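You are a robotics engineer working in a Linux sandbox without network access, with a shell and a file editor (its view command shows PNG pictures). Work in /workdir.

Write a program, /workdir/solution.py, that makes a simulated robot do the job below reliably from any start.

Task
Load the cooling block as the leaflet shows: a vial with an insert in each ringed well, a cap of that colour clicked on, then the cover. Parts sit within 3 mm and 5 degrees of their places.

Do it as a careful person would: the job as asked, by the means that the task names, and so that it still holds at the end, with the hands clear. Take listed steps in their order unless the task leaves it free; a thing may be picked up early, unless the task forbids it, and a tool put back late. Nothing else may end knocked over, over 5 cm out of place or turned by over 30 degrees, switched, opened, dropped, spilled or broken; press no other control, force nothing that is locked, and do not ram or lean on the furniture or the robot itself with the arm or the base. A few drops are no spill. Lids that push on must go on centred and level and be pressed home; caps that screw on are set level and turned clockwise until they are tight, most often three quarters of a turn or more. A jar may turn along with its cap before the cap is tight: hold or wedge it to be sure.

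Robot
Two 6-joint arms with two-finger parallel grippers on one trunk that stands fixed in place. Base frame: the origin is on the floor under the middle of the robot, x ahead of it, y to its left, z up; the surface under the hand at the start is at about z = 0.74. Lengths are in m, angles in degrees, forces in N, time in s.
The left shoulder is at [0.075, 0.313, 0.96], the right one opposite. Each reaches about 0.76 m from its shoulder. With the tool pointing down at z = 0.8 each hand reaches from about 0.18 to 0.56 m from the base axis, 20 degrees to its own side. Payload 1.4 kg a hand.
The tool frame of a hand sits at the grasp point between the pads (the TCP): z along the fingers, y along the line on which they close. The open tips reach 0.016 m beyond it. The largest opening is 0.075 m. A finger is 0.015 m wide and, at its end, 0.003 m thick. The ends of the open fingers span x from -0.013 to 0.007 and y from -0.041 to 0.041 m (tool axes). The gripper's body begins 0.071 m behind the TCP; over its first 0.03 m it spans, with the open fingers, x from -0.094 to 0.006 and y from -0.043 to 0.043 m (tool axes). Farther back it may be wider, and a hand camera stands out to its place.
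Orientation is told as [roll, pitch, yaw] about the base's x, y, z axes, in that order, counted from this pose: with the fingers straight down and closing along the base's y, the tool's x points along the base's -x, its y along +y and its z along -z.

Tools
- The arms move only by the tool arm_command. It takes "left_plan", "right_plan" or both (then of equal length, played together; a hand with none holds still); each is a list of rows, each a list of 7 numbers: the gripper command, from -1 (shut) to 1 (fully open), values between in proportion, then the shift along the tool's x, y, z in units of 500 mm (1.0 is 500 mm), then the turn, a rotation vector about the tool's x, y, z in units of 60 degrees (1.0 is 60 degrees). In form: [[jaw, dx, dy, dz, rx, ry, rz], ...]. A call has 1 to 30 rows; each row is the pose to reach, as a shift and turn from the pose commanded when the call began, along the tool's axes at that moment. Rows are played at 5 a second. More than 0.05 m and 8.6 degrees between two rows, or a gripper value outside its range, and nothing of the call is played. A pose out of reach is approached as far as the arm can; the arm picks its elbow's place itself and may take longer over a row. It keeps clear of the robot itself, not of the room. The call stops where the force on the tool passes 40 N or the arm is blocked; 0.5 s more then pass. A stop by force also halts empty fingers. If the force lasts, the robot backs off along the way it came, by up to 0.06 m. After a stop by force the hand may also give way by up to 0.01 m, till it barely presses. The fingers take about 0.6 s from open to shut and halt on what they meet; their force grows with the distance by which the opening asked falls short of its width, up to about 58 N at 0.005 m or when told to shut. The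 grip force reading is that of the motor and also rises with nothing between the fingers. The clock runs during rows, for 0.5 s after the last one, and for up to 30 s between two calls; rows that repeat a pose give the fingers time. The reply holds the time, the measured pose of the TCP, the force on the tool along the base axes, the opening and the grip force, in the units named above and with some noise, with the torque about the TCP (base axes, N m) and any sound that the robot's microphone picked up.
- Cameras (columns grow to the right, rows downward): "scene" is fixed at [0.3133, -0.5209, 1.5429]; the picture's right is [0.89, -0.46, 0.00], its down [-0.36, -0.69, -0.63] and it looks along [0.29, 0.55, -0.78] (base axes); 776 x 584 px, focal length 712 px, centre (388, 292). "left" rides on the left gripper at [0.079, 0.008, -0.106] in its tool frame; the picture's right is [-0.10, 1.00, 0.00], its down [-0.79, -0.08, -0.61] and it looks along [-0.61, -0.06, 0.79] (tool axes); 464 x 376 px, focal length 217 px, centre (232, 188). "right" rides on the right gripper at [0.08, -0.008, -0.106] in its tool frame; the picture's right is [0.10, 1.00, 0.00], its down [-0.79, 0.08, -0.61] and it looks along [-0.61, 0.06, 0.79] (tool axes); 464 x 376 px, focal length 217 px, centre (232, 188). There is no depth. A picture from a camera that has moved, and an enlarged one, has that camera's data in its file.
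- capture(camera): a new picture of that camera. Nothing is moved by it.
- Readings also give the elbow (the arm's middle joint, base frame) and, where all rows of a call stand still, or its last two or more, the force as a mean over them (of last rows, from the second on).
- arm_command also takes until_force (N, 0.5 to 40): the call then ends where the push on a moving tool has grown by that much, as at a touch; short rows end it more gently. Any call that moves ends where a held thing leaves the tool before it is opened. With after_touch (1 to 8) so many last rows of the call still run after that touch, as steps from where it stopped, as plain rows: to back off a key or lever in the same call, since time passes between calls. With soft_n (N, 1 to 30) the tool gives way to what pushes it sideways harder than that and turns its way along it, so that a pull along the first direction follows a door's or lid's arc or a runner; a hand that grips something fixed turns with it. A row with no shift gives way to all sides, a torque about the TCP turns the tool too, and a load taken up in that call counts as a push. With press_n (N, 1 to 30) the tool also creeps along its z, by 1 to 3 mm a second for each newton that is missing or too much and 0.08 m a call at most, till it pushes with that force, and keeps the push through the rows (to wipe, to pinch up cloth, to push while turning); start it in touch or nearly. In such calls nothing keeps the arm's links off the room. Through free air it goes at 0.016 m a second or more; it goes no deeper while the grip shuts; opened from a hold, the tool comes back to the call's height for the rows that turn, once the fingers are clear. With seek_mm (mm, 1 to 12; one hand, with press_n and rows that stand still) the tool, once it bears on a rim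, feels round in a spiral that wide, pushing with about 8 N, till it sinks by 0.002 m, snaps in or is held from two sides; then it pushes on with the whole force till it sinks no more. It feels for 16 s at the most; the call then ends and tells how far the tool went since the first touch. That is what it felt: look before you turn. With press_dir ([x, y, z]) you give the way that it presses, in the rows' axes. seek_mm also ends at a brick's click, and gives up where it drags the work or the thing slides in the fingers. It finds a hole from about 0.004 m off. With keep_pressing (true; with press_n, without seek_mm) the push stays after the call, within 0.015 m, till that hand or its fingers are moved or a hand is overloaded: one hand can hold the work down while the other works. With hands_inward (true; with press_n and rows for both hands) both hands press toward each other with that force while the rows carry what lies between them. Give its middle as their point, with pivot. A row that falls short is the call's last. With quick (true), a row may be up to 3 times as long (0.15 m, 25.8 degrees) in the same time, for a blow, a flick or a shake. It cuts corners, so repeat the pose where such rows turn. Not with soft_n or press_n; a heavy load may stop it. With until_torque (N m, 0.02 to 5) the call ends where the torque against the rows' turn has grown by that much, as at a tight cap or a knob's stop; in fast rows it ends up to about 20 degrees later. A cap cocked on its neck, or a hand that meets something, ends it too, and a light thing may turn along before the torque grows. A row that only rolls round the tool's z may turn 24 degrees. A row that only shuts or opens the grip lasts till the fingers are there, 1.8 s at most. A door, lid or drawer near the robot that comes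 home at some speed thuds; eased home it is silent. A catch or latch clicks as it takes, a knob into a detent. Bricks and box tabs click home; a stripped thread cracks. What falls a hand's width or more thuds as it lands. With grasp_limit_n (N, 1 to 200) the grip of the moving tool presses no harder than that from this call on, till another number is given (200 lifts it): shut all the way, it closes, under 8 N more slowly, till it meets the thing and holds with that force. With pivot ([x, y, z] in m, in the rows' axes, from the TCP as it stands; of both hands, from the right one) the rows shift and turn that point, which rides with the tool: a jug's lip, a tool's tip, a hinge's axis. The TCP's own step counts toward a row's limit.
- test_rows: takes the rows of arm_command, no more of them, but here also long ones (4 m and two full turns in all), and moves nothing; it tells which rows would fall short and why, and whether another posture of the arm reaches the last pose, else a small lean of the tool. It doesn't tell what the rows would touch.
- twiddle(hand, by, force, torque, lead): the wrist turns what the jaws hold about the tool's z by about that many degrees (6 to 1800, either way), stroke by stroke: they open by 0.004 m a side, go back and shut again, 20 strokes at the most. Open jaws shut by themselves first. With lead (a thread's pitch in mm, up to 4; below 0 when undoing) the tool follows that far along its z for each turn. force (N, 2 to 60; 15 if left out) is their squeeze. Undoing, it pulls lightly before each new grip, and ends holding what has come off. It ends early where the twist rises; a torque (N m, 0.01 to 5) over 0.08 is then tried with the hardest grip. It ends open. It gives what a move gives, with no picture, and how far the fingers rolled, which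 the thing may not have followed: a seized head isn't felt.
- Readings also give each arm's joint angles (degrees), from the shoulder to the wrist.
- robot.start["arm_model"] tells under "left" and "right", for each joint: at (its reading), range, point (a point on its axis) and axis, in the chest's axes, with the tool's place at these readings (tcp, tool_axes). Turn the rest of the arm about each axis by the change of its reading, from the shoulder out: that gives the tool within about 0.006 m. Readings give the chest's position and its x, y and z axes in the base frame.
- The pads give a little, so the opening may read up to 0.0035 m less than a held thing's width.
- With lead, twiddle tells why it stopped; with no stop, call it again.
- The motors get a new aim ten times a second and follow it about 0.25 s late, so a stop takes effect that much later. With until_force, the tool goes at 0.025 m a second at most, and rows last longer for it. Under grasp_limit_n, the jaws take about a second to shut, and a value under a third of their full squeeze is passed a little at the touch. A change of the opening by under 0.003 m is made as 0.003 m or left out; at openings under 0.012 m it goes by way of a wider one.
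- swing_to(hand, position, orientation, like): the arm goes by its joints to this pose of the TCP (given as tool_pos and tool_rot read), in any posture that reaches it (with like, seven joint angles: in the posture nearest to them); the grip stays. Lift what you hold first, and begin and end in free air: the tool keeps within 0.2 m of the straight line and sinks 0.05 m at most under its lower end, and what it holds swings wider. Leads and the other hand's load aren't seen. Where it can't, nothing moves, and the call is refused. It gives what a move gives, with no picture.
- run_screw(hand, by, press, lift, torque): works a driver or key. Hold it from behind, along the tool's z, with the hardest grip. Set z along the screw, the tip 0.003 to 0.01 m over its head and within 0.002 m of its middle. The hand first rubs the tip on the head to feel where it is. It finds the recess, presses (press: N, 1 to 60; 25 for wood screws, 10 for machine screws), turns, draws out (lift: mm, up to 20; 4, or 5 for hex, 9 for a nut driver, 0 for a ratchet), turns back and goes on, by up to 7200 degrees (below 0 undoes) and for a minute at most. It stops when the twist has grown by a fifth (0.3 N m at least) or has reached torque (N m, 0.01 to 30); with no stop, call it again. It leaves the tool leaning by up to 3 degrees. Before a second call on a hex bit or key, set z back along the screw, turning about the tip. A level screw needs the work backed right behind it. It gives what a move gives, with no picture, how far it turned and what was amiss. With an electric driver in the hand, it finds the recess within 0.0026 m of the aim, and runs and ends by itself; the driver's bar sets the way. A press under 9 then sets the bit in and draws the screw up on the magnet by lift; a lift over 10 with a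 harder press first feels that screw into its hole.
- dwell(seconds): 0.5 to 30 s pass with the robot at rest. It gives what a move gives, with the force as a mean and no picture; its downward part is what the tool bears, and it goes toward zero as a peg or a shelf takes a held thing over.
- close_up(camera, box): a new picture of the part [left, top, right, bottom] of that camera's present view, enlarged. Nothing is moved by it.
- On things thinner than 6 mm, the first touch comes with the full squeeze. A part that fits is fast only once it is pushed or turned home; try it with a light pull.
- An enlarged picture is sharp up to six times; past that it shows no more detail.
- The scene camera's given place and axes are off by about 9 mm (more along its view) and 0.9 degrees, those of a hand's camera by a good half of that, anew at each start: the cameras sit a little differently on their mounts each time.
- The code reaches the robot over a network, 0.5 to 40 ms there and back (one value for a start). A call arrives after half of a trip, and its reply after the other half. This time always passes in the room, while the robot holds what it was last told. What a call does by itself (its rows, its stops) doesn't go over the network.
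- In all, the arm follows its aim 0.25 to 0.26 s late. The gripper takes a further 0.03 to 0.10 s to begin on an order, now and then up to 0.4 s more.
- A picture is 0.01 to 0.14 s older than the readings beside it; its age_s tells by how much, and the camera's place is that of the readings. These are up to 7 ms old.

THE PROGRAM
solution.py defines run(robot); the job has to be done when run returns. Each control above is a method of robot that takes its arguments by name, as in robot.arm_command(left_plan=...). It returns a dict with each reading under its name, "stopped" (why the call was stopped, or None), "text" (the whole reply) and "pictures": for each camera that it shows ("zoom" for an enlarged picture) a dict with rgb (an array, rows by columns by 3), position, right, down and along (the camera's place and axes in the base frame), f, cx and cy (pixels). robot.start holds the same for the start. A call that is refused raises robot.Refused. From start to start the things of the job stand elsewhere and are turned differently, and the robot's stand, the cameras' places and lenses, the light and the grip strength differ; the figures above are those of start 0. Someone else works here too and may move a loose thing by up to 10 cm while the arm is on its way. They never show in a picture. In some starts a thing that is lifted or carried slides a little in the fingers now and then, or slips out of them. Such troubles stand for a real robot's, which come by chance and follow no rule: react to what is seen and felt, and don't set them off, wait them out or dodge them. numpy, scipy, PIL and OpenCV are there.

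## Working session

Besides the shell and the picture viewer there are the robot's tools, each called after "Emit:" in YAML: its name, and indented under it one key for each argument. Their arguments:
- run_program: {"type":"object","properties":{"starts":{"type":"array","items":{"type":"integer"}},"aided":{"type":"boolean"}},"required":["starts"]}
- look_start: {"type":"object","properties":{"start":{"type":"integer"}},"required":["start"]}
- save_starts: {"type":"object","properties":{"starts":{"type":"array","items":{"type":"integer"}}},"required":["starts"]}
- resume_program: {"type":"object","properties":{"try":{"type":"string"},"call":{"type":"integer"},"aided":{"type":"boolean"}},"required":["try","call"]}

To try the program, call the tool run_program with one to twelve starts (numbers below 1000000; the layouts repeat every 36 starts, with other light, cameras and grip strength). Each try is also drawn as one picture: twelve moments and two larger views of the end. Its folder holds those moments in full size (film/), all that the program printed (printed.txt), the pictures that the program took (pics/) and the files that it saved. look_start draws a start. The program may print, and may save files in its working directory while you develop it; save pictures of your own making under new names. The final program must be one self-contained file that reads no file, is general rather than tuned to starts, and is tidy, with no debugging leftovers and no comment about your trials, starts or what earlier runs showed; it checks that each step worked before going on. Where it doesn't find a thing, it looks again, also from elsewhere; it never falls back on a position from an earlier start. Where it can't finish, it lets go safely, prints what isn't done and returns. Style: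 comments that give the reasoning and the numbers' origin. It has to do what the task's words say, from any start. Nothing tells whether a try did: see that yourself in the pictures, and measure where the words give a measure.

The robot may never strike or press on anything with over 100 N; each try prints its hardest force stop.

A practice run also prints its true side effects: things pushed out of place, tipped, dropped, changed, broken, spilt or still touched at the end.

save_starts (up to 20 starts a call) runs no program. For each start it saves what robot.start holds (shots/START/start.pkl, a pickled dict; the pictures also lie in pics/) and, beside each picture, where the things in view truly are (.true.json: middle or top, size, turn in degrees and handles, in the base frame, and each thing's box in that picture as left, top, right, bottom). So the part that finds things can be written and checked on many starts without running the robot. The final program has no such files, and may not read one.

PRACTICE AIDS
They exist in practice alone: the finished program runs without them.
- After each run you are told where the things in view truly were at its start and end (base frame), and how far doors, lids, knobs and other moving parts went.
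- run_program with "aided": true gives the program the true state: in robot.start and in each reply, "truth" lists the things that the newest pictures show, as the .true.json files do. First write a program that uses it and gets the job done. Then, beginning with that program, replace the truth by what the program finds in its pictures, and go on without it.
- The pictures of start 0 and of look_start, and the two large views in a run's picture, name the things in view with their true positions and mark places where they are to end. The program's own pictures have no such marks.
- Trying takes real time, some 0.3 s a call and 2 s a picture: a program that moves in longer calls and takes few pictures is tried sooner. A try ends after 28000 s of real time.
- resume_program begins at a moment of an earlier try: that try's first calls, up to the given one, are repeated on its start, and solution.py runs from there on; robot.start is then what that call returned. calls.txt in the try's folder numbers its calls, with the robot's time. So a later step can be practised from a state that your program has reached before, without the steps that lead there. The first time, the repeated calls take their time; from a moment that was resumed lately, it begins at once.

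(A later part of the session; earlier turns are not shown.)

```bash
cd /workdir && cat src/g_parts.py src/h_bench.py
```

```text
# ---------------------------------------------------------------- the small parts

def has_colour(rgb, colour, strictness=1.0):
    """Where a picture has a part's colour; less strictly, also where shade or sheen dulls it."""
    if colour == "black":
        return rgb.max(-1) < 50 / strictness
    if colour == "grey":
        high, low = rgb.max(-1).astype(float), rgb.min(-1).astype(float)
        return (high - low < (0.24 - 0.1 * strictness) * high) & (high > 110 * strictness)
    if colour == "amber":  # glass mirrors the blue board towards its edges, which turns it a pale rose
        return coloured(rgb, "amber", 0.18) | (coloured(rgb, "rose", 0.1) & ~coloured(rgb, "rose", 0.45))
    return coloured(rgb, colour, strictness * {"red": 0.35, "yellow": 0.2, "green": 0.34}[colour])


def part_mask(view, kind, near, valid):
    """The patches in a picture's valid area that have a kind's colour and aren't far too large for it."""
    scale = view.pixels_per_metre(near)
    rgb = display(view.light)
    mask = has_colour(rgb, kind.colour) * valid
    if kind.colour == "grey":  # mat and table are nearly grey too, but an insert is paler or greyer than its ground
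        brush = np.ones((int(16 * MM * scale) | 1,) * 2, np.uint8)
        paler, greyer = (cv2.morphologyEx(v, cv2.MORPH_TOPHAT, brush) for v in (rgb.min(2), rgb.min(2) / (rgb.max(2) + 1)))
        mask &= (paler > 20) | (greyer > 0.09)
    mask = cv2.morphologyEx(mask, cv2.MORPH_CLOSE, np.ones((3, 3)))
    _, labels, stats, _ = cv2.connectedComponentsWithStats(mask)
    area = stats[:, cv2.CC_STAT_AREA] / scale ** 2 / (2 * kind.radius * max(kind.length, 2 * kind.radius))
    return mask * ((area > 0.04) & (area < 5))[labels]


def axis_frame(axis, foot):
    return pose(turn(turn_between(UP, axis) if axis[2] > -0.999 else [np.pi, 0, 0]), foot)


class Kind:
    """A kind of part: a solid of revolution, given by its radius at each height. Sizes are given in mm.

    grip_height is where on its axis the pads take it, force how hard, depth how far the hand
    takes its foot past the rim of its place, eye_radius that of the septum or bore in its top.
    """

    def __init__(self, name, colour, profile, grip_height=0.0, force=0.0, depth=0.0, eye_radius=0.0):
        self.name, self.colour, self.force = name, colour, force
        self.heights, self.radii = np.array(profile).T * MM
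        self.length, self.radius = self.heights[-1], self.radii.max()
        self.grip_height, self.depth, self.eye_radius = grip_height * MM, depth * MM, eye_radius * MM
        self.topples_at = np.arctan2(self.radii[0], self.length / 2)

    def radius_at(self, h):
        return np.interp(h, self.heights, self.radii, left=0, right=0)

    def surface(self, spacing, inset=0.0):
        """Rings of points on its side, in its own frame."""
        h = np.linspace(inset, self.length - inset, int(self.length / spacing) + 2)
        return ((self.radius_at(h) - inset)[:, None, None] * circle(8) + h[:, None, None] * UP).reshape(-1, 3)


# Each is taken high enough for the fingertips to stay above what it goes into. A well is 18 mm
# deep; a cap needs about 15 N to snap on, so its grip must hold more than that by friction.
VIAL = Kind("vial", "amber", [(0, 6.8), (0.7, 7.35), (33, 7.35), (35.5, 6.7), (38, 5.4), (39.5, 5.4), (41, 6.15),
                              (43.5, 6.15), (45, 5.5)], grip_height=28, force=20, depth=17)
INSERT = Kind("insert", "grey", [(0, 2.4), (4, 3.95), (41, 3.95)], grip_height=36, force=20, depth=28, eye_radius=2.9)
CAPS = {colour: Kind(colour + " cap", colour, [(0, 7.8), (8, 7.8), (9, 7.0)], grip_height=6, force=40, depth=7.5,
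                     eye_radius=3.1) for colour in CAP_COLOURS}
STOCK = {VIAL: 3, INSERT: 3, **{cap: 1 for cap in CAPS.values()}}


class Part:
    """One part; its frame has the origin in the middle of its foot and z along its axis."""

    def __init__(self, kind, T, bench):
        self.kind, self.T, self.bench = kind, T, bench

    @property
    def axis(self):
        return self.T[:3, 2]

    @property
    def upright(self):
        return self.axis[2] > np.cos(20 * DEG)

    @property
    def slanted(self):
        """Whether it neither stands nor lies flat, and so must be propped on something."""
        return np.sin(10 * DEG) < abs(self.axis[2]) < np.cos(8 * DEG)

    def at(self, height):
        return self.T[:3, 3] + height * self.axis

    @property
    def middle(self):
        return self.at(self.kind.length / 2)

    @property
    def top(self):
        return self.at(self.kind.length)

    def hull(self):
        return self.kind.surface(20 * MM)

    def rim_heights(self):
        """The heights of the lowest and the highest point of its foot."""
        hull = self.hull()
        z = apply(self.T, hull[hull[:, 2] < MM])[:, 2]
        return z.min(), z.max()

    def squared(self, foot):
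        """The nearest pose in which it stands fit for its place, with its foot here."""
        return pose(turn(turn_between(self.axis, UP)) @ self.T[:3, :3], foot)

    def looks(self, light):
        rgb = display(light)
        return 0.3 * has_colour(rgb, self.kind.colour) + 0.7 * has_colour(rgb, self.kind.colour, 0.45)

    def outline(self, T, view):
        kind = self.kind
        eye = apply(inverse(T), view.eye)
        # the two lines where the rays graze its side
        h = np.arange(0.6 * MM, kind.length - 0.3 * MM, 0.8 * MM)
        r = kind.radius_at(h)
        slope = (kind.radius_at(h + 0.1 * MM) - r) / (0.1 * MM)
        cosine = (r + slope * (eye[2] - h)) / max(norm(eye[:2]), 1e-6)
        grazed = np.abs(cosine) < 1
        h, r, slope = (np.tile(v[grazed], 2)[:, None] for v in (h, r, slope))
        angle = bearing(eye) + np.outer([-1, 1], np.arccos(cosine[grazed])).ravel()
        spokes = np.c_[np.cos(angle), np.sin(angle), 0 * angle]
        rows = [np.c_[r * spokes + h * UP, UP + slope * spokes, spokes - slope * UP]]
        # the arcs of its rims where one face is seen and the next is not
        spokes = circle(int(kind.radius / (0.14 * MM)))
        corners = np.c_[np.r_[0, kind.radii, 0], np.r_[0, kind.heights, kind.length]]
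        faces = unit(np.diff(corners, axis=0))[:, ::-1] * [1, -1]
        for (radius, height), below, above in zip(corners[1:], faces, faces[1:]):
            rim = radius * spokes + height * UP
            below, above = (n[0] * spokes + n[1] * UP for n in (below, above))
            turns = ((eye - rim) * below).sum(1) * ((eye - rim) * above).sum(1) < 0
            rows.append(np.c_[rim, np.cross(UP, spokes), unit(below + above)][turns])
        rows = np.concatenate(rows)
        # of these, only what doesn't lie before or behind the part itself
        beside = rows[:, :3] + 0.1 * MM * rows[:, 6:]
        rays = beside[:, None] + np.linspace(-1, 1, 61)[:, None] * kind.length * unit(eye - beside)[:, None]
        rows = rows[~(np.linalg.norm(rays[..., :2], axis=2) < kind.radius_at(rays[..., 2])).any(1)]
        # the near edge of the hole in its top; on the far side the hole's wall has the part's own colour
        if kind.eye_radius and unit(eye - kind.length * UP)[2] > 0.25:
            rows = np.r_[rows, np.c_[kind.eye_radius * spokes + kind.length * UP, np.cross(UP, spokes), -spokes][spokes @ eye > 0]]
        points = apply(T, rows[:, :3])
        points[:, 2] = np.maximum(points[:, 2], points[:, 2].min(initial=np.inf) + 1.5 * MM)  # what it rests on doesn't hide it
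        rows = rows[~self.bench.covered(points, view.eye)]
        return apply(T, rows[:, :3]), rows[:, 3:6] @ T[:3, :3].T, rows[:, 6:] @ T[:3, :3].T

    def fit(self, views, loose=1.0, height=0.5 * MM):
        """Fits the part to these views as it rests on something whose height is known so well."""
        shifts = np.array([2 * MM * loose, 2 * MM * loose, height])
        if self.slanted:
            freedom = motions(np.eye(3), shifts, [(2 if len(views) == 1 else 6) * DEG] * 3)
        elif abs(self.axis[2]) > 0.7:
            freedom = motions(np.eye(3), shifts, [0.7 * DEG, 0.7 * DEG, 0])
        else:  # it can slope only where its ends lie on different things
            slope = 6 * DEG * (np.ptp(self.bench.ground(np.array([self.at(0), self.top]))) > 0)
            freedom = motions(turn(UP * bearing(self.axis)), shifts, [0, slope, 7 * DEG])
        return fit_outline(self, self.T, views, freedom, self.middle, 4.5 * MM * loose)

    def refit(self, view, height):
        """Fits the part to one view; with more freedom if it doesn't show quite where it was."""
        moved = copy.copy(self)
        for loose in (0.7, 2.5, 0.7):
            fit = moved.fit([view], loose, height * max(loose, 1))
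            moved.T = fit.T
            if fit.share > 0.75 and loose < 1:
                break
        return fit

    def fit_held(self, views, tool):
        """Fits the part as the pads hold it; with more freedom if it seems to have slid along them."""
        best = Fit(self.T, [0], [999])
        for slide in (1, 3, 1):
            shifts, turns = np.array([1.5 * slide, 0.6, 1.5 * slide]) * MM, np.array([1, 2 * slide ** 1.5, 1]) * DEG
            fit = fit_outline(self, best.T, views, motions(tool[:3, :3], shifts, turns), self.at(self.kind.grip_height),
                              4 * MM * slide)
            if fit.evidence > best.evidence + 4:
                best = fit
            if slide == 1 and best.share > 0.85:
                break
        return best

    def reversed(self):
        return Part(self.kind, axis_frame(-self.axis, self.top), self.bench)

    def prism(self):
        """The room it takes, as seen from above."""
        r, along = self.kind.radius, flat(self.axis) * self.kind.length / 2
        top = max(self.at(0)[2], self.top[2]) + r * norm(flat(self.axis))
        if abs(self.axis[2]) > 0.7:
            return Prism(self.middle, bearing(along), [norm(along), 0], top, r)
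        return Prism(self.middle, bearing(along), [norm(along), r], top)

# ---------------------------------------------------------------- the bench

class Prism:
    """A rectangle with rounded corners that stands on the table and has a level top."""

    def __init__(self, middle, yaw, half, top, radius=0.0):
        self.frame = pose(turn(UP * yaw), flat(middle))
        self.half, self.top, self.radius = np.array(half), top, radius

    def beside(self, points):
        """Level distance from its side; below zero inside."""
        d = np.abs((points[..., :2] - self.frame[:2, 3]) @ self.frame[:2, :2]) - self.half
        return np.linalg.norm(np.maximum(d, 0), axis=-1) + np.minimum(d.max(-1), 0) - self.radius

    def gap(self, points):
        return np.maximum(self.beside(points), points[..., 2] - self.top)


BOARD_TOP_Z = TABLE_Z + 8 * MM
LEAFLET_LEAN = 24 * DEG  # it stands behind the block and the board, and leans back at least so far
HOLE_FLOOR_Z = BOARD_TOP_Z  # in the board's rails and in the block's wells alike


class Board:
    """The blue board; its frame lies on the plate's top, with x along the rails."""

    # Middle (y), half sizes, foot and top of the plate, the vials' rail and the inserts' rail.
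    BOXES = np.array([[0, 67.4, 65.4, -8, 0], [36, 59.7, 13, 0, 14], [-8, 56.4, 9.5, 0, 16]]) * MM
    HOLES = {VIAL: np.array([[x, 36, 0] for x in (-45, 0, 45)]) * MM,
             INSERT: np.array([[x, -8, 0] for x in (-45, 0, 45)]) * MM}

    def __init__(self, T):
        self.T = T

    def prisms(self, T=None):
        T = self.T if T is None else T
        return [Prism(apply(T, np.array([0, y, 0])), bearing(T[:3, 0]), [a, b], T[2, 3] + top)
                for y, a, b, _, top in self.BOXES]

    @staticmethod
    def looks(light):
        return coloured(display(light), "blue", 0.22).astype(float)

    def outline(self, T, view):
        eye, edges = apply(inverse(T), view.eye), []
        for y, a, b, foot, top in self.BOXES:
            corners = np.array([[a, y - b, 0], [a, y + b, 0], [-a, y + b, 0], [-a, y - b, 0]])
            for start, end in zip(corners, np.roll(corners, -1, axis=0)):
                out = unit(np.cross(end - start, UP))
                faces_eye = unit(eye - start) @ out
                if faces_eye > 0:
                    edges.append((start + foot * UP, end + foot * UP, out - UP))
                if faces_eye > 0.15 or (faces_eye <= 0 and foot < 0):  # a rail's far edge hardly shows
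                    edges.append((start + top * UP, end + top * UP, out + UP))
        points, tangents, outward = straight_edges(T, edges, 3 * MM)
        seen = ~covered_by(self.prisms(T)[1:], points + 0.3 * MM * outward, view.eye)
        return points[seen], tangents[seen], outward[seen]


def covered_by(prisms, points, eye):
    """Which points lie under or behind one of these prisms, seen from the eye."""
    hidden = np.zeros(points.shape[:-1], bool)
    for prism in prisms:
        rise = np.maximum(prism.top - points[..., 2:], 0) / np.maximum(eye[2] - points[..., 2:], 1e-3)
        for share in (0.5, 1.0):
            hidden |= (rise[..., 0] > 0) & (prism.beside(points + share * rise * (eye - points)) < 0)
    return hidden


def find_board(views, middle, half):
    """The blue board near middle, from its outline in these views; or None."""
    step = 1.0 * MM
    image, places = views[0].from_above(np.r_[middle[:2], BOARD_TOP_Z], half, step)
    blue = cv2.morphologyEx(coloured(image, "blue", 0.25).astype(np.uint8), cv2.MORPH_OPEN, np.ones((5, 5)))
    best, best_score = None, 0.35
    for contour in cv2.findContours(blue, cv2.RETR_EXTERNAL, cv2.CHAIN_APPROX_SIMPLE)[0]:
        (u, v), sides, angle = cv2.minAreaRect(contour)
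        if min(sides) * step < 0.122 or max(sides) * step > 0.152:
            continue
        for quarter in range(4):
            T = pose(turn(UP * (angle + 90 * quarter) * DEG), places[0, 0] + np.array([u, v, 0]) * step)
            freedom = motions(np.eye(3), [3 * MM, 3 * MM, 0], [0, 0, 2 * DEG])
            T = fit_outline(Board(T), T, views, freedom, T[:3, 3], 7 * MM).T
            score = np.mean([seen_from(Board(T), view)[1] for view in views])
            if score > best_score:
                best, best_score = Board(T), score
    return best


def seen_from(board, view):
    """The camera's pose that lays the board's outline on the picture, and how well it lies."""
    freedom = motions(np.eye(3), [1.2 * MM, 1.2 * MM, 0.8 * MM], [0.25 * DEG] * 3)
    fit = fit_outline(board, board.T, [view], freedom, view.eye + 0.13 * view.camera[:3, 2], 3 * MM)
    return board.T @ inverse(fit.T) @ view.camera, fit.share


class Bench:
    """What is known of the things on the table."""

    def __init__(self):
        self.block = None
        self.rings = {}  # for each colour, the number of the well that it rings
        self.board = None
        self.parts = []
        self.wall_x = np.inf  # the leaflet's foot
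        self.astray = set()  # the kinds of which a part has been lost, and so may lie anyhow
        self.failures = []  # where something showed but couldn't be taken; after two, it may be no part at all

    def block_prisms(self):
        middle, yaw = self.block[:3, 3], bearing(self.block[:3, 0])
        return [Prism(middle, yaw, [71 * MM, 50 * MM], TABLE_Z + 8 * MM), Prism(middle, yaw, [64 * MM, 43 * MM], BLOCK_TOP_Z)]

    def fixtures(self):
        return self.block_prisms() + (self.board.prisms() if self.board else [])

    def clearance(self, points, without=()):
        """The least gap between each set of points and all that stands on the table.

        A brush with the top of something heavy does no harm, so that gap counts more.
        """
        wall = (self.wall_x - points[..., 0]) * np.cos(LEAFLET_LEAN) + (points[..., 2] - TABLE_Z) * np.sin(LEAFLET_LEAN)
        gap = np.minimum(3 * (points[..., 2] - TABLE_Z), wall)
        for prism in self.fixtures():
            gap = np.minimum(gap, np.maximum(prism.beside(points), 3 * (points[..., 2] - prism.top)))
        for part in self.parts:
            if part not in without:
                gap = np.minimum(gap, part.prism().gap(points))
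        return gap.min(-1)

    def worth_searching(self, points):
        """Not beyond the hands' reach, and not on the leaflet, whose drawings would pass for the things themselves."""
        worth = (points[..., 0] > TRUNK_X + 60 * MM) & (points[..., 0] < self.wall_x + 15 * MM)
        return worth & (sum(np.linalg.norm(flat(points - place), axis=-1) < 20 * MM for place in self.failures) < 2)

    def covered(self, points, eye):
        return covered_by(self.fixtures(), points, eye)

    def ground(self, points, radius=0.0):
        """The height of what a thing with a foot of this radius would rest on at these places."""
        z = np.full(points.shape[:-1], TABLE_Z)
        for prism in self.fixtures():
            z = np.where(prism.beside(points) < radius, np.maximum(z, prism.top), z)
        return z

    def holes(self, kind):
        """The feet of the holes that take this kind of part."""
        feet = [apply(self.block, WELLS)] if kind in (VIAL, INSERT) else []
        if self.board and kind in Board.HOLES:
            feet.append(apply(self.board.T, Board.HOLES[kind]))
        return flat(np.concatenate(feet + [np.zeros((0, 3))])) + HOLE_FLOOR_Z * UP

    def pale_on_block(self, view):
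        """Where the block shows; and there, where something paler than it does, and how well that could.

        Its top and its wells can be told apart only if the camera's place has been found from them.
        """
        view = copy.copy(view)
        view.camera, margin = (view.camera, 6 * MM) if view.by_block is None else (view.by_block, 1.5 * MM)
        bodies = [apply(p.frame, box_corners([*-p.half, TABLE_Z], [*p.half, p.top])) for p in self.block_prisms()]
        block = view.shadow(bodies[0], margin) | view.shadow(bodies[1], margin)
        if view.by_block is None:
            return block, 0, 0
        wells, rims = (sum(view.shadow(well + (WELL_RADIUS + more) * circle(16)) for well in apply(self.block, WELLS)) > 0
                       for more in (-margin, margin / 2))
        top = view.shadow(apply(self.block, box_corners([-62 * MM, -41 * MM, 0], [62 * MM, 41 * MM, 0]))) > rims
        grey, shade = display(view.light).min(2), 0
        for _ in range(2):  # the top's own shade changes with the glare on it
            plain = (top & (grey > 0.85 * shade) & (view.hidden == 0)).astype(np.float32)
            shade = cv2.blur(grey * plain, (61, 61)) / (cv2.blur(plain, (61, 61)) + 1e-6)
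        paler = (wells & (grey > 0.8 * shade)) | (top & (grey > 1.08 * shade))
        return block, paler, np.maximum(wells | paler, 0.4 * (top & (shade < 225)))


class Search:
    """A search for the loose parts of one kind, by how a part's body would cover that colour in all views."""

    def __init__(self, bench, kind, views, middle):
        self.bench, self.kind, self.views = bench, kind, views
        self.body = kind.surface(8 * MM, 0.8 * MM)
        self.halo = np.c_[2 * self.body[:, :2], kind.length / 2 + 1.5 * (self.body[:, 2] - kind.length / 2)]
        self.masks = []  # for each view, where the colour shows and where it could
        for view in views:
            block, paler, telling = bench.pale_on_block(view) if kind is INSERT else (0, 0, 0)  # both are grey
            colour, valid = part_mask(view, kind, middle, 1 - (view.hidden | block)) | paler, (1 - block + telling) * (1 - view.hidden)
            for part in bench.parts:
                if part.kind not in (kind, COVER):
                    valid = valid * (colour | 1 - view.shadow(apply(part.T, part.hull())))
            self.masks.append(np.dstack([colour, valid]).astype(np.float32))
        for well in bench.rings.values() if kind in CAPS.values() else ():  # a ring would pass for a cap
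            self.strike_out(apply(bench.block, WELLS[well] + 12 * MM * circle(12)))
        for part in bench.parts:
            if part.kind is kind:
                self.strike_out(apply(part.T, kind.surface(8 * MM, -1.5 * MM)))

    def strike_out(self, corners):
        for mask, view in zip(self.masks, self.views):
            mask[..., 0] *= 1 - view.shadow(corners)

    def cover(self, points, blinds):
        """The shares of each set of points that are seen, and seen in colour."""
        seen = hits = 0
        for mask, view in zip(self.masks, self.views):
            hit, valid = np.moveaxis(sample(mask, view.project(points)), -1, 0)
            valid = valid * ~covered_by(blinds, points, view.eye)
            seen, hits = seen + valid.mean(1), hits + (hit * valid).mean(1)
        return seen / len(self.views), hits / len(self.views)

    def score(self, poses):
        """Near 1 for a pose whose body is all in colour, with none round it."""
        (seen, hits), (around, spill) = (self.cover(shape @ poses[:, :3, :3].swapaxes(1, 2) + poses[:, None, :3, 3],
                                                    self.bench.fixtures()[1:]) for shape in (self.body, self.halo))
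        return hits / (seen + 0.05) - 0.7 * spill / (around + 0.05)

    def places(self, middle, half):
        """The places on a fine grid over which the views show the colour."""
        g = np.arange(-half, half, 2 * MM)
        grid = flat(middle) + np.stack(np.meshgrid(g, g, [0.0]), -1)[:, :, 0]
        near = np.zeros(grid.shape[:2], bool)
        for height in {self.kind.radius, self.kind.length / 4, self.kind.length / 2}:
            points = grid + (self.bench.ground(grid)[..., None] + height) * UP
            near |= sum(sample(cv2.dilate(mask, np.ones((5, 5))), view.project(points))[..., 0] > 0.5
                        for mask, view in zip(self.masks, self.views)) >= min(len(self.views), 2)
        return grid[near & self.bench.worth_searching(grid)][:6000]

    def postures(self, places, propped):
        """The ways a part can rest with its middle over these places: its axis, and its feet."""
        bench, kind = self.bench, self.kind
        holes = bench.holes(kind)
        if propped:  # on an edge, or in a well that is too wide for it
            places = places[np.min([prism.beside(places) for prism in bench.fixtures()], axis=0) < kind.length / 2]
            for rise in (25 * DEG, 60 * DEG):
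                for level in circle(12):
                    axis = np.cos(rise) * level + np.sin(rise) * UP
                    feet = places - kind.length / 2 * flat(axis)
                    yield axis, np.r_[feet + (bench.ground(feet)[:, None] + kind.radius * np.cos(rise)) * UP, holes - 5 * MM * level]
            return
        holes = holes[:, None] + np.r_[[0 * UP], 1.5 * MM * circle(6)]
        yield UP, np.r_[holes.reshape(-1, 3), places + bench.ground(places, kind.radius / 2)[:, None] * UP]
        for axis in circle(24)[:12]:
            ends = places[:, None] + np.array([[-0.3], [0], [0.3]]) * kind.length * axis
            z = bench.ground(ends).max(1) + kind.radius
            yield axis, places + z[:, None] * UP - kind.length / 2 * axis

    def guesses(self, places, propped):
        """The poses among these postures that cover much of the colour."""
        poses = []
        for axis, feet in self.postures(places, propped):
            R = axis_frame(axis, 0 * UP)[:3, :3]
            if len(feet):
                seen, hits = self.cover(feet[:, None] + self.body[::3] @ R.T, self.bench.fixtures()[1:] if axis[2] else [])
                share = hits / (seen + 0.03)
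                poses += [pose(R, feet[k]) for k in np.argsort(-share)[:250] if share[k] > 0.35]
        return np.array(poses).reshape(-1, 4, 4)

    def climb(self, T):
        """The best pose near T for a part that may lie at any slant, by random trials of shrinking spread."""
        random, middle = np.random.default_rng(0), self.kind.length / 2 * UP
        for spread in (1, 1, 0.6, 0.4, 0.25):
            x = np.r_[np.zeros((1, 6)), spread * random.normal(size=(400, 6))] * np.repeat([3 * MM, 12 * DEG], 3)
            poses = np.array([nudged(T, change, apply(T, middle)) for change in x])
            T = poses[self.score(poses).argmax()]
        return T

    def judge(self, part):
        """The part fitted to its outline, with that fit's evidence and share.

        Each view is fitted on its own for these, since the cameras' places may disagree by millimetres.
        """
        if part.slanted:
            part = Part(self.kind, part.fit(self.views, 1, 2 * MM).T, self.bench)
        fits = [part.fit([view], 1.5) for view in self.views]
        whole = Fit(part.T, [fit.agree.sum() for fit in fits], [fit.visible.sum() for fit in fits])
        # a slant has more freedom to fit by chance, and is rare
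        return part, whole.evidence - 0.15 * whole.visible.sum() * part.slanted, whole.agree.sum() / max(whole.visible.sum(), 40)

    def find(self, middle, half, count, propped):
        """Up to count parts near middle; if propped, also such as have fallen against something."""
        kind, places, found = self.kind, self.places(middle, half), []
        guesses = np.concatenate([self.guesses(places, slant) for slant in {False, propped}])
        for _ in range(count + 3):
            if not len(guesses) or len(found) == count:
                break
            score = self.score(guesses)
            if score.max() < 0.38:
                break
            # The outline decides between standing, lying and leaning there, and which end is which.
            middles, rise = guesses[:, :3, 3] + kind.length / 2 * guesses[:, :3, 2], guesses[:, 2, 2]
            rivals = (np.linalg.norm(middles - middles[score.argmax()], axis=1) < 12 * MM) & (score > score.max() - 0.35)
            groups = [rivals & group for group in (rise > 0.99, rise < 0.01, (rise > 0.01) & (rise < 0.99))]
            parts = [Part(kind, guesses[group][score[group].argmax()], self.bench) for group in groups if group.any()]
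            if propped:
                climbed = [Part(kind, self.climb(part.T), self.bench) for part in parts if not part.upright]
                parts += [part for part in climbed if part.slanted]
            parts += [part.reversed() for part in parts if propped or not part.upright or kind is not INSERT]
            part, _, share = max(map(self.judge, parts), key=lambda judged: judged[1])
            part.T = part.fit(self.views).T
            if share > 0.6:
                found.append(part)
            self.strike_out(apply(part.T, kind.surface(8 * MM, -1.0 * MM)))
            guesses = guesses[~rivals & (score > 0.2)]
        return found
```

```bash
cd /workdir && cat src/h_cover.py src/i_grasps.py
```

```text
# ---------------------------------------------------------------- the cover

KNOB = Kind("knob", "black", [(0, 8.8), (18, 8.8)])
COVER = Kind("cover", None, [(0, 8.8), (71, 8.8)], grip_height=62.5, force=30, depth=18)  # the hand meets only the knob


class Cover(Part):
    """The clear cover, with x along its length."""

    HALF, HEIGHT, WALL = np.array([68, 47]) * MM, 53 * MM, 3 * MM
    looks = None

    def __init__(self, T, bench):
        super().__init__(COVER, T, bench)

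    def corners(self, inset=0.0):
        return np.c_[(self.HALF - inset) * [[1, -1], [1, 1], [-1, 1], [-1, -1]], np.zeros(4)]

    def hull(self):
        return np.r_[self.corners(), self.corners() + self.HEIGHT * UP]

    def squared(self, foot):
        yaw = bearing(self.T[:3, 0])
        return pose(turn(UP * (yaw + wrap(bearing(self.bench.block[:3, 0]) - yaw, np.pi))), foot)

    def knob(self, T=None):
        return Part(KNOB, (self.T if T is None else T) @ pose(np.eye(3), self.HEIGHT * UP), self.bench)

    def outline(self, T, view):
        """The walls' outer and inner edges both show; with the outer ones alone it could be fitted a wall off."""
        eye, edges = apply(inverse(T), view.eye), []
        for inset in (0, self.WALL):
            top, corners = (self.HEIGHT - inset) * UP, self.corners(inset)
            for start, end in zip(corners, np.roll(corners, -1, axis=0)):
                out = unit(np.cross(end - start, UP))
                edges.append((start + top, end + top, out + UP))
                if not inset:
                    edges.append((start, start + top, start))
                if inset or (eye - start) @ out > 0:
                    edges.append((start, end, out - UP))
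        knob = self.knob(T)
        return tuple(np.r_[a, b[::2]] for a, b in zip(straight_edges(T, edges, 3 * MM), knob.outline(knob.T, view)))

    def prism(self):
        return Prism(self.T[:3, 3], bearing(self.T[:3, 0]), self.HALF + 3 * MM, apply(self.T, self.hull())[:, 2].max())

    def fit_from(self, T, views, spread):
        """One fit from T. It is turned about its knob, whose place is known best."""
        freedom = motions(np.eye(3), spread[:3], spread[3:])
        return fit_outline(self, T, views, freedom, self.knob(T).middle, 2 * spread[0] + 0.1 * spread[3:].max())

    def fit(self, views, loose=1.0, height=1.5 * MM):
        """The best of several fits from round about, since its many parallel edges mislead a single one."""
        spread = np.r_[1.5 * MM * loose, 1.5 * MM * loose, height, [1.2 * DEG * loose] * 3]
        best = self.fit_from(self.T, views, spread)
        for k, x in enumerate(np.random.default_rng(0).normal(size=(12, 6))):
            start = nudged(self.T, x * spread, self.knob().middle) if k < 8 else nudged(best.T, 0.4 * x * spread)
            best = max(best, self.fit_from(start, views, 0.7 * spread), key=lambda fit: fit.evidence)
        return best

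    def fit_held(self, views, tool):
        fit = self.fit(views, 0.8)
        return fit if fit.share > 0.6 else max(fit, self.fit(views, 2.5, 4 * MM), key=lambda fit: fit.evidence)


def dark_spots(views, middle, half, bench):
    """Places at the height of middle that all views show as dark spots of a knob's size, the darkest first."""
    dark = []
    for view in views:
        image, places = view.from_above(middle, half, 1.0 * MM)
        grey = cv2.GaussianBlur(image.max(2), (0, 0), 2)
        around = cv2.morphologyEx(grey, cv2.MORPH_CLOSE, cv2.getStructuringElement(cv2.MORPH_ELLIPSE, (27, 27)))
        spot = cv2.GaussianBlur(1 - (grey + 10.0) / (around + 10.0), (0, 0), 3)
        dark.append(np.where(view.shows(view.project(places)), spot, np.nan))
    seen = (~np.isnan(dark)).sum(0)
    dark = np.where(seen >= min(len(views), 2), np.fmin.reduce(dark), 0) * bench.worth_searching(places)
    if COVER not in bench.astray:  # the wells are dark spots too
        dark *= bench.block_prisms()[0].beside(places) > 30 * MM
    peaks = (dark == ndimage.maximum_filter(dark, 25)) & (dark > 0.2)
    return places[peaks][np.argsort(-dark[peaks])][:3]


def find_knobs(views, middle, half, bench):
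    """Likely knobs near middle. That of a cover that has fallen on something may stand at any height and tilt."""
    def knobs(height):
        spots = dark_spots(views, flat(middle) + (TABLE_Z + height * MM) * UP, half, bench)
        return [Part(KNOB, pose(np.eye(3), spot - KNOB.length / 2 * UP), bench) for spot in spots]

    if COVER not in bench.astray:
        return knobs(69)
    fits = []
    for knob in sum(map(knobs, (62, 70, 78, 86, 94, 102)), []):
        for loose in (1, 0.4):
            freedom = loose * motions(np.eye(3), [2.5 * MM, 2.5 * MM, 4 * MM], [12 * DEG, 12 * DEG, 0])
            fit = fit_outline(knob, knob.T, views, freedom, knob.middle, 6 * MM * loose)
            knob.T = fit.T
        fits.append((fit.evidence, knob))
    return [knob for _, knob in sorted(fits, key=lambda fit: -fit[0])[:3]]


def find_cover(views, middle, half, bench):
    """The cover near middle; or None. It is turned round each likely knob till its edges fit."""
    cover, spread = Cover(np.eye(4), bench), np.r_[[1.5 * MM] * 3, 2.5 * DEG, 2.5 * DEG, 4 * DEG]
    for knob in find_knobs(views, middle, half, bench):
        for view in views:  # one at a time, as the cameras' places disagree by some millimetres
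            freedom = motions(np.eye(3), [2.5 * MM, 2.5 * MM, 0], [2 * DEG, 2 * DEG, 0])
            place = fit_outline(knob, knob.T, [view], freedom, knob.middle, 6 * MM).T[:3, 3]
            starts = [axis_frame(knob.axis, place) @ pose(turn(UP * yaw * DEG), -Cover.HEIGHT * UP) for yaw in range(0, 180, 12)]
            cover.T = max((cover.fit_from(T, [view], spread) for T in starts), key=lambda fit: fit.evidence).T
            fit = cover.fit([view], 1.5)
            if fit.share > (0.58 if COVER in bench.astray else 0.68) and fit.agree.sum() > 200:
                return Cover(fit.T, bench)
    return None

# ---------------------------------------------------------------- choosing grasps

# Spots between the pads (x, z in mm) to lay on a part's axis, and what speaks against each.
# The last two lie near the tip's corners, for thin parts that lie on the table.
PAD_SPOTS = {(1, 13): 0.0, (3.5, 13): 1.0, (0, 10): 1.5, (-4, 14): 1.0, (3, 14): 1.5}
# At about 28 degrees of lean the fingers are narrowest about a standing part, the camera sees
# its foot and the arm reaches the far wells. Beyond the limits the hand's body meets the table.
BEST_LEAN, LEAST_LEAN, MOST_LEAN = 28 * DEG, -47 * DEG, 56 * DEG
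# To press with 16 N at 35 degrees of lean, the aim must lead by 20 degrees; there the robot takes the arm for blocked.
PRESSING_LEANS = np.array([34, 39, 42]) * DEG


def lean_of(tool):
    return np.arctan2(tool[:3, 2] @ np.cross(tool[:3, 1], UP), -tool[2, 2])


def azimuth_of(tool):
    return bearing(tool[:3, 1]) - np.pi / 2


def holding(grip, axis, foot, azimuth):
    """The tool's pose, turned towards azimuth, that gives a held part this axis and foot."""
    R = basis(axis, heading(azimuth + np.pi / 2)) @ basis(grip[:3, 2], np.array([0.0, 1.0, 0.0])).T
    return pose(R, foot - R @ grip[:3, 3])


def by_its_ends(grip):
    return abs(grip[1, 2]) > 0.7


class Grasp:
    """A way to take a part: the hand's azimuth and lean, the jaws' spare opening, the spot on the pads, the height on the part.

    A part that lies at the limit of the reach may be met at a skew; the closing jaws turn it square.
    """

    def __init__(self, part, azimuth, lean, spare, spot, height, skew):
        self.part, self.axes, self.skew, self.cost = part, leaning(azimuth, lean), skew, 0.0
        self.pad = np.array([spot[0], 0, spot[1]]) * MM
        self.ends = abs(self.axes[:, 1] @ part.axis) > 0.7
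        kind = part.kind
        self.width, self.height = (kind.length, kind.length / 2) if self.ends else (2 * kind.radius, height)
        self.opening = self.width + spare + 22 * MM * np.tan(abs(skew))

    @property
    def tool(self):
        """The tool's pose, for the part as it is now known to be."""
        axis, side = self.part.axis, self.axes[:, 1]
        along = (side @ axis) * axis
        R = turn(UP * self.skew) @ turn(turn_between(side, unit(along if self.ends else side - along))) @ self.axes
        return pose(R, self.part.at(self.height) - R @ self.pad)

    def grip_at(self, tool):
        """The part's pose in the tool's axes once the jaws have closed there, and have centred it."""
        grip = inverse(tool) @ nudged(self.part.T, np.r_[0 * UP, self.skew * UP], self.part.at(self.height))
        grip[1, 3] -= apply(grip, self.height * UP)[1]
        return grip

    @property
    def grip(self):
        return self.grip_at(self.tool)

    def gap(self):
        return self.part.bench.clearance(apply(self.tool, hand_points(self.opening)), without=[self.part])


def grasps_for(arm, part):
    """The grasps on a part that keep clear of everything else, each with a cost for how far it is from the usual one."""
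    kind, natural = part.kind, bearing(part.middle - arm.shoulder)
    heights = {kind.grip_height if part.axis[2] > -0.2 else kind.length - kind.grip_height: 0}
    if abs(part.axis[2]) > 0.7:
        ways, spots = [(swing * DEG, 0.0) for swing in range(-100, 101, 10)], list(PAD_SPOTS)[:2]
        leans = (10, 20, 24, 28, 32, 36, 40, 44, 48) if part.axis[2] > 0 else (-35, 35, 45)
        leans = (-35, -20, 0, 10, 20, 28, 36, 44) if part.slanted else leans
    else:  # across it, or by its ends where it lies too close along something
        swings, spots = wrap(bearing(part.axis) - natural + np.arange(4) * np.pi / 2), list(PAD_SPOTS)
        ways = [(swing, 0.0) for swing in swings] + [(swing, -np.sign(swing) * 18 * DEG) for swing in swings[::2]]
        leans = (-35, -20, 0, 20, 28, 35, 40, 45)
        if kind in (VIAL, INSERT):  # its usual grip may lie against something
            heights = {0.15 * kind.length: 5, 0.5 * kind.length: 3, 0.85 * kind.length: 3, **heights}
    grasps = []
    for (swing, skew), lean, spare, spot, height in itertools.product(ways, leans, (10, 6), spots, heights):
        if abs(swing + skew) < 108 * DEG:
            grasp = Grasp(part, natural + swing, lean * DEG, spare * MM, spot, height, skew)
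            grasp.cost = ((abs(swing) / 60 + abs(lean * DEG - BEST_LEAN) / 12 + abs(skew) / 6) / DEG + (10 - spare) / 3
                          + PAD_SPOTS[spot] + heights[height] + 8 * abs(grasp.tool[2, 1]))
            grasps.append(grasp)
    hands = {opening: hand_points(opening) for opening in {grasp.opening for grasp in grasps}}
    gaps = part.bench.clearance(np.array([apply(grasp.tool, hands[grasp.opening]) for grasp in grasps]), without=[part])
    for grasp, gap in zip(grasps, gaps):
        grasp.cost += np.interp(gap / MM, [-1, 0, 2, 4.5], [30, 7, 2.5, 0])  # a few times the arm's scatter is room enough
    return [grasp for grasp, gap in zip(grasps, gaps) if gap > -1 * MM]


def depth_for(part, tool, grip):
    """How far a held part can go in before the fingertips meet the rim."""
    if part.kind not in (VIAL, INSERT):
        return part.kind.depth
    hand = hand_points(2 * part.kind.radius)
    tips = apply(tool, hand[hand[:, 2] > 0])[:, 2].min()
    return min(part.kind.depth, tips - (tool @ grip)[2, 3] - 1.5 * MM)


def way_in(arm, part, grip, mouth, host, strain):
    """A pose of the tool that holds the part at its place's mouth, and can take it in from there; or None.

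    The hand keeps near the arm's own direction, which leaves room for the other hand to watch, and the
    elbow stays well bent: stretched, the arm scatters twice as much. Strains 1 and 2 ask less of both.
    """
    natural = bearing(mouth - arm.shoulder)
    if part.kind is COVER:
        tools = [part.squared(mouth) @ pose(turn(UP * half), 0 * UP) @ inverse(grip) for half in (0, np.pi)]
        tools = [T for T in tools if abs(wrap(azimuth_of(T) - natural - 10 * DEG)) < (30, 55, 62)[strain] * DEG]
    else:
        swings = [] if by_its_ends(grip) else (5, -5, 15, -15, -30, -45, -60)
        tools = [holding(grip, UP, mouth, natural + swing * DEG) for swing in swings]
    hand = hand_points(2 * part.kind.radius + 8 * MM)
    for T in tools:
        if not (12 - 2 * strain) * DEG < lean_of(T) < (PRESSING_LEANS[strain] if part.kind in CAPS.values() else MOST_LEAN):
            return None
        depth = depth_for(part, T, grip)
        gap = part.bench.clearance(apply(T, hand) - depth * UP, without=[part, host])
        if depth > 0.4 * part.kind.depth and gap > 2 * MM and arm.reaches(T, (36, 25, 14)[strain] * DEG, CLEAR_Z - mouth[2]):
            return T
    return None


def ways_down(arm, part, grip, lean, spot):
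    """Ranked poses of the tool that set a held part down at a spot.

    The best stand it up; it may be let go at a slant from which it rights itself. The next lay it
    across the arm's direction, where it can be taken from either end. The last keeps the hand's lean.
    """
    kind, natural = part.kind, bearing(spot - arm.shoulder)
    ways = [(2, pose(leaning(natural, lean), spot))]
    if kind is COVER:
        ways += [(0, part.squared(spot) @ pose(turn(UP * half), 0 * UP) @ inverse(grip)) for half in (0, np.pi)]
    elif not by_its_ends(grip):
        swings = [natural + swing * DEG for swing in (0, -30, 30, -60, 60, -85, 85)]
        goals = [(0, azimuth, np.pi / 2 + share * kind.topples_at) for share in (0, 0.2, -0.2, 0.4, -0.4)
                 for azimuth in swings if kind.topples_at > 10 * DEG]
        goals += [(1, azimuth, end + slant * DEG) for slant in (0, 10, -10) for azimuth in swings[-2:] for end in (0, np.pi)]
        ways += [(rank, holding(grip, np.cos(rise) * heading(azimuth) + np.sin(rise) * UP, spot, azimuth))
                 for rank, azimuth, rise in goals]
    for rank, T in ways:
        if LEAST_LEAN < lean_of(T) < MOST_LEAN:
            body = apply(T @ grip, part.hull())
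            yield rank, shifted(T, spot - flat(body.mean(0)) - body[:, 2].min() * UP)


def way_down(arm, part, grip, lean, spots, worst=2):
    """The best of these ways, up to this rank, that is in reach and keeps clear of other things; or None."""
    hand = hand_points((part.kind.length if by_its_ends(grip) else 2 * part.kind.radius) + 10 * MM)
    ways = [way for spot in spots for way in ways_down(arm, part, grip, lean, spot)]
    # Among equals, those come last that bring the wrist over towards the other arm.
    for rank, T in sorted(ways, key=lambda way: (way[0], (wrist_of(way[1]) - way[1][:3, 3])[1] / arm.shoulder[1] < -0.2)):
        points = np.r_[apply(T, hand), apply(T @ grip, part.hull())]
        tips_clear = points[:, 2].min() > TABLE_Z - (2 if rank < 2 else 20) * MM  # it falls by what they lack
        points[:, 2] = np.maximum(points[:, 2], TABLE_Z + 5 * MM)
        if rank <= worst and tips_clear and part.bench.clearance(points, without=[part]) > 10 * MM and arm.reaches(T):
            return T
    return None
```

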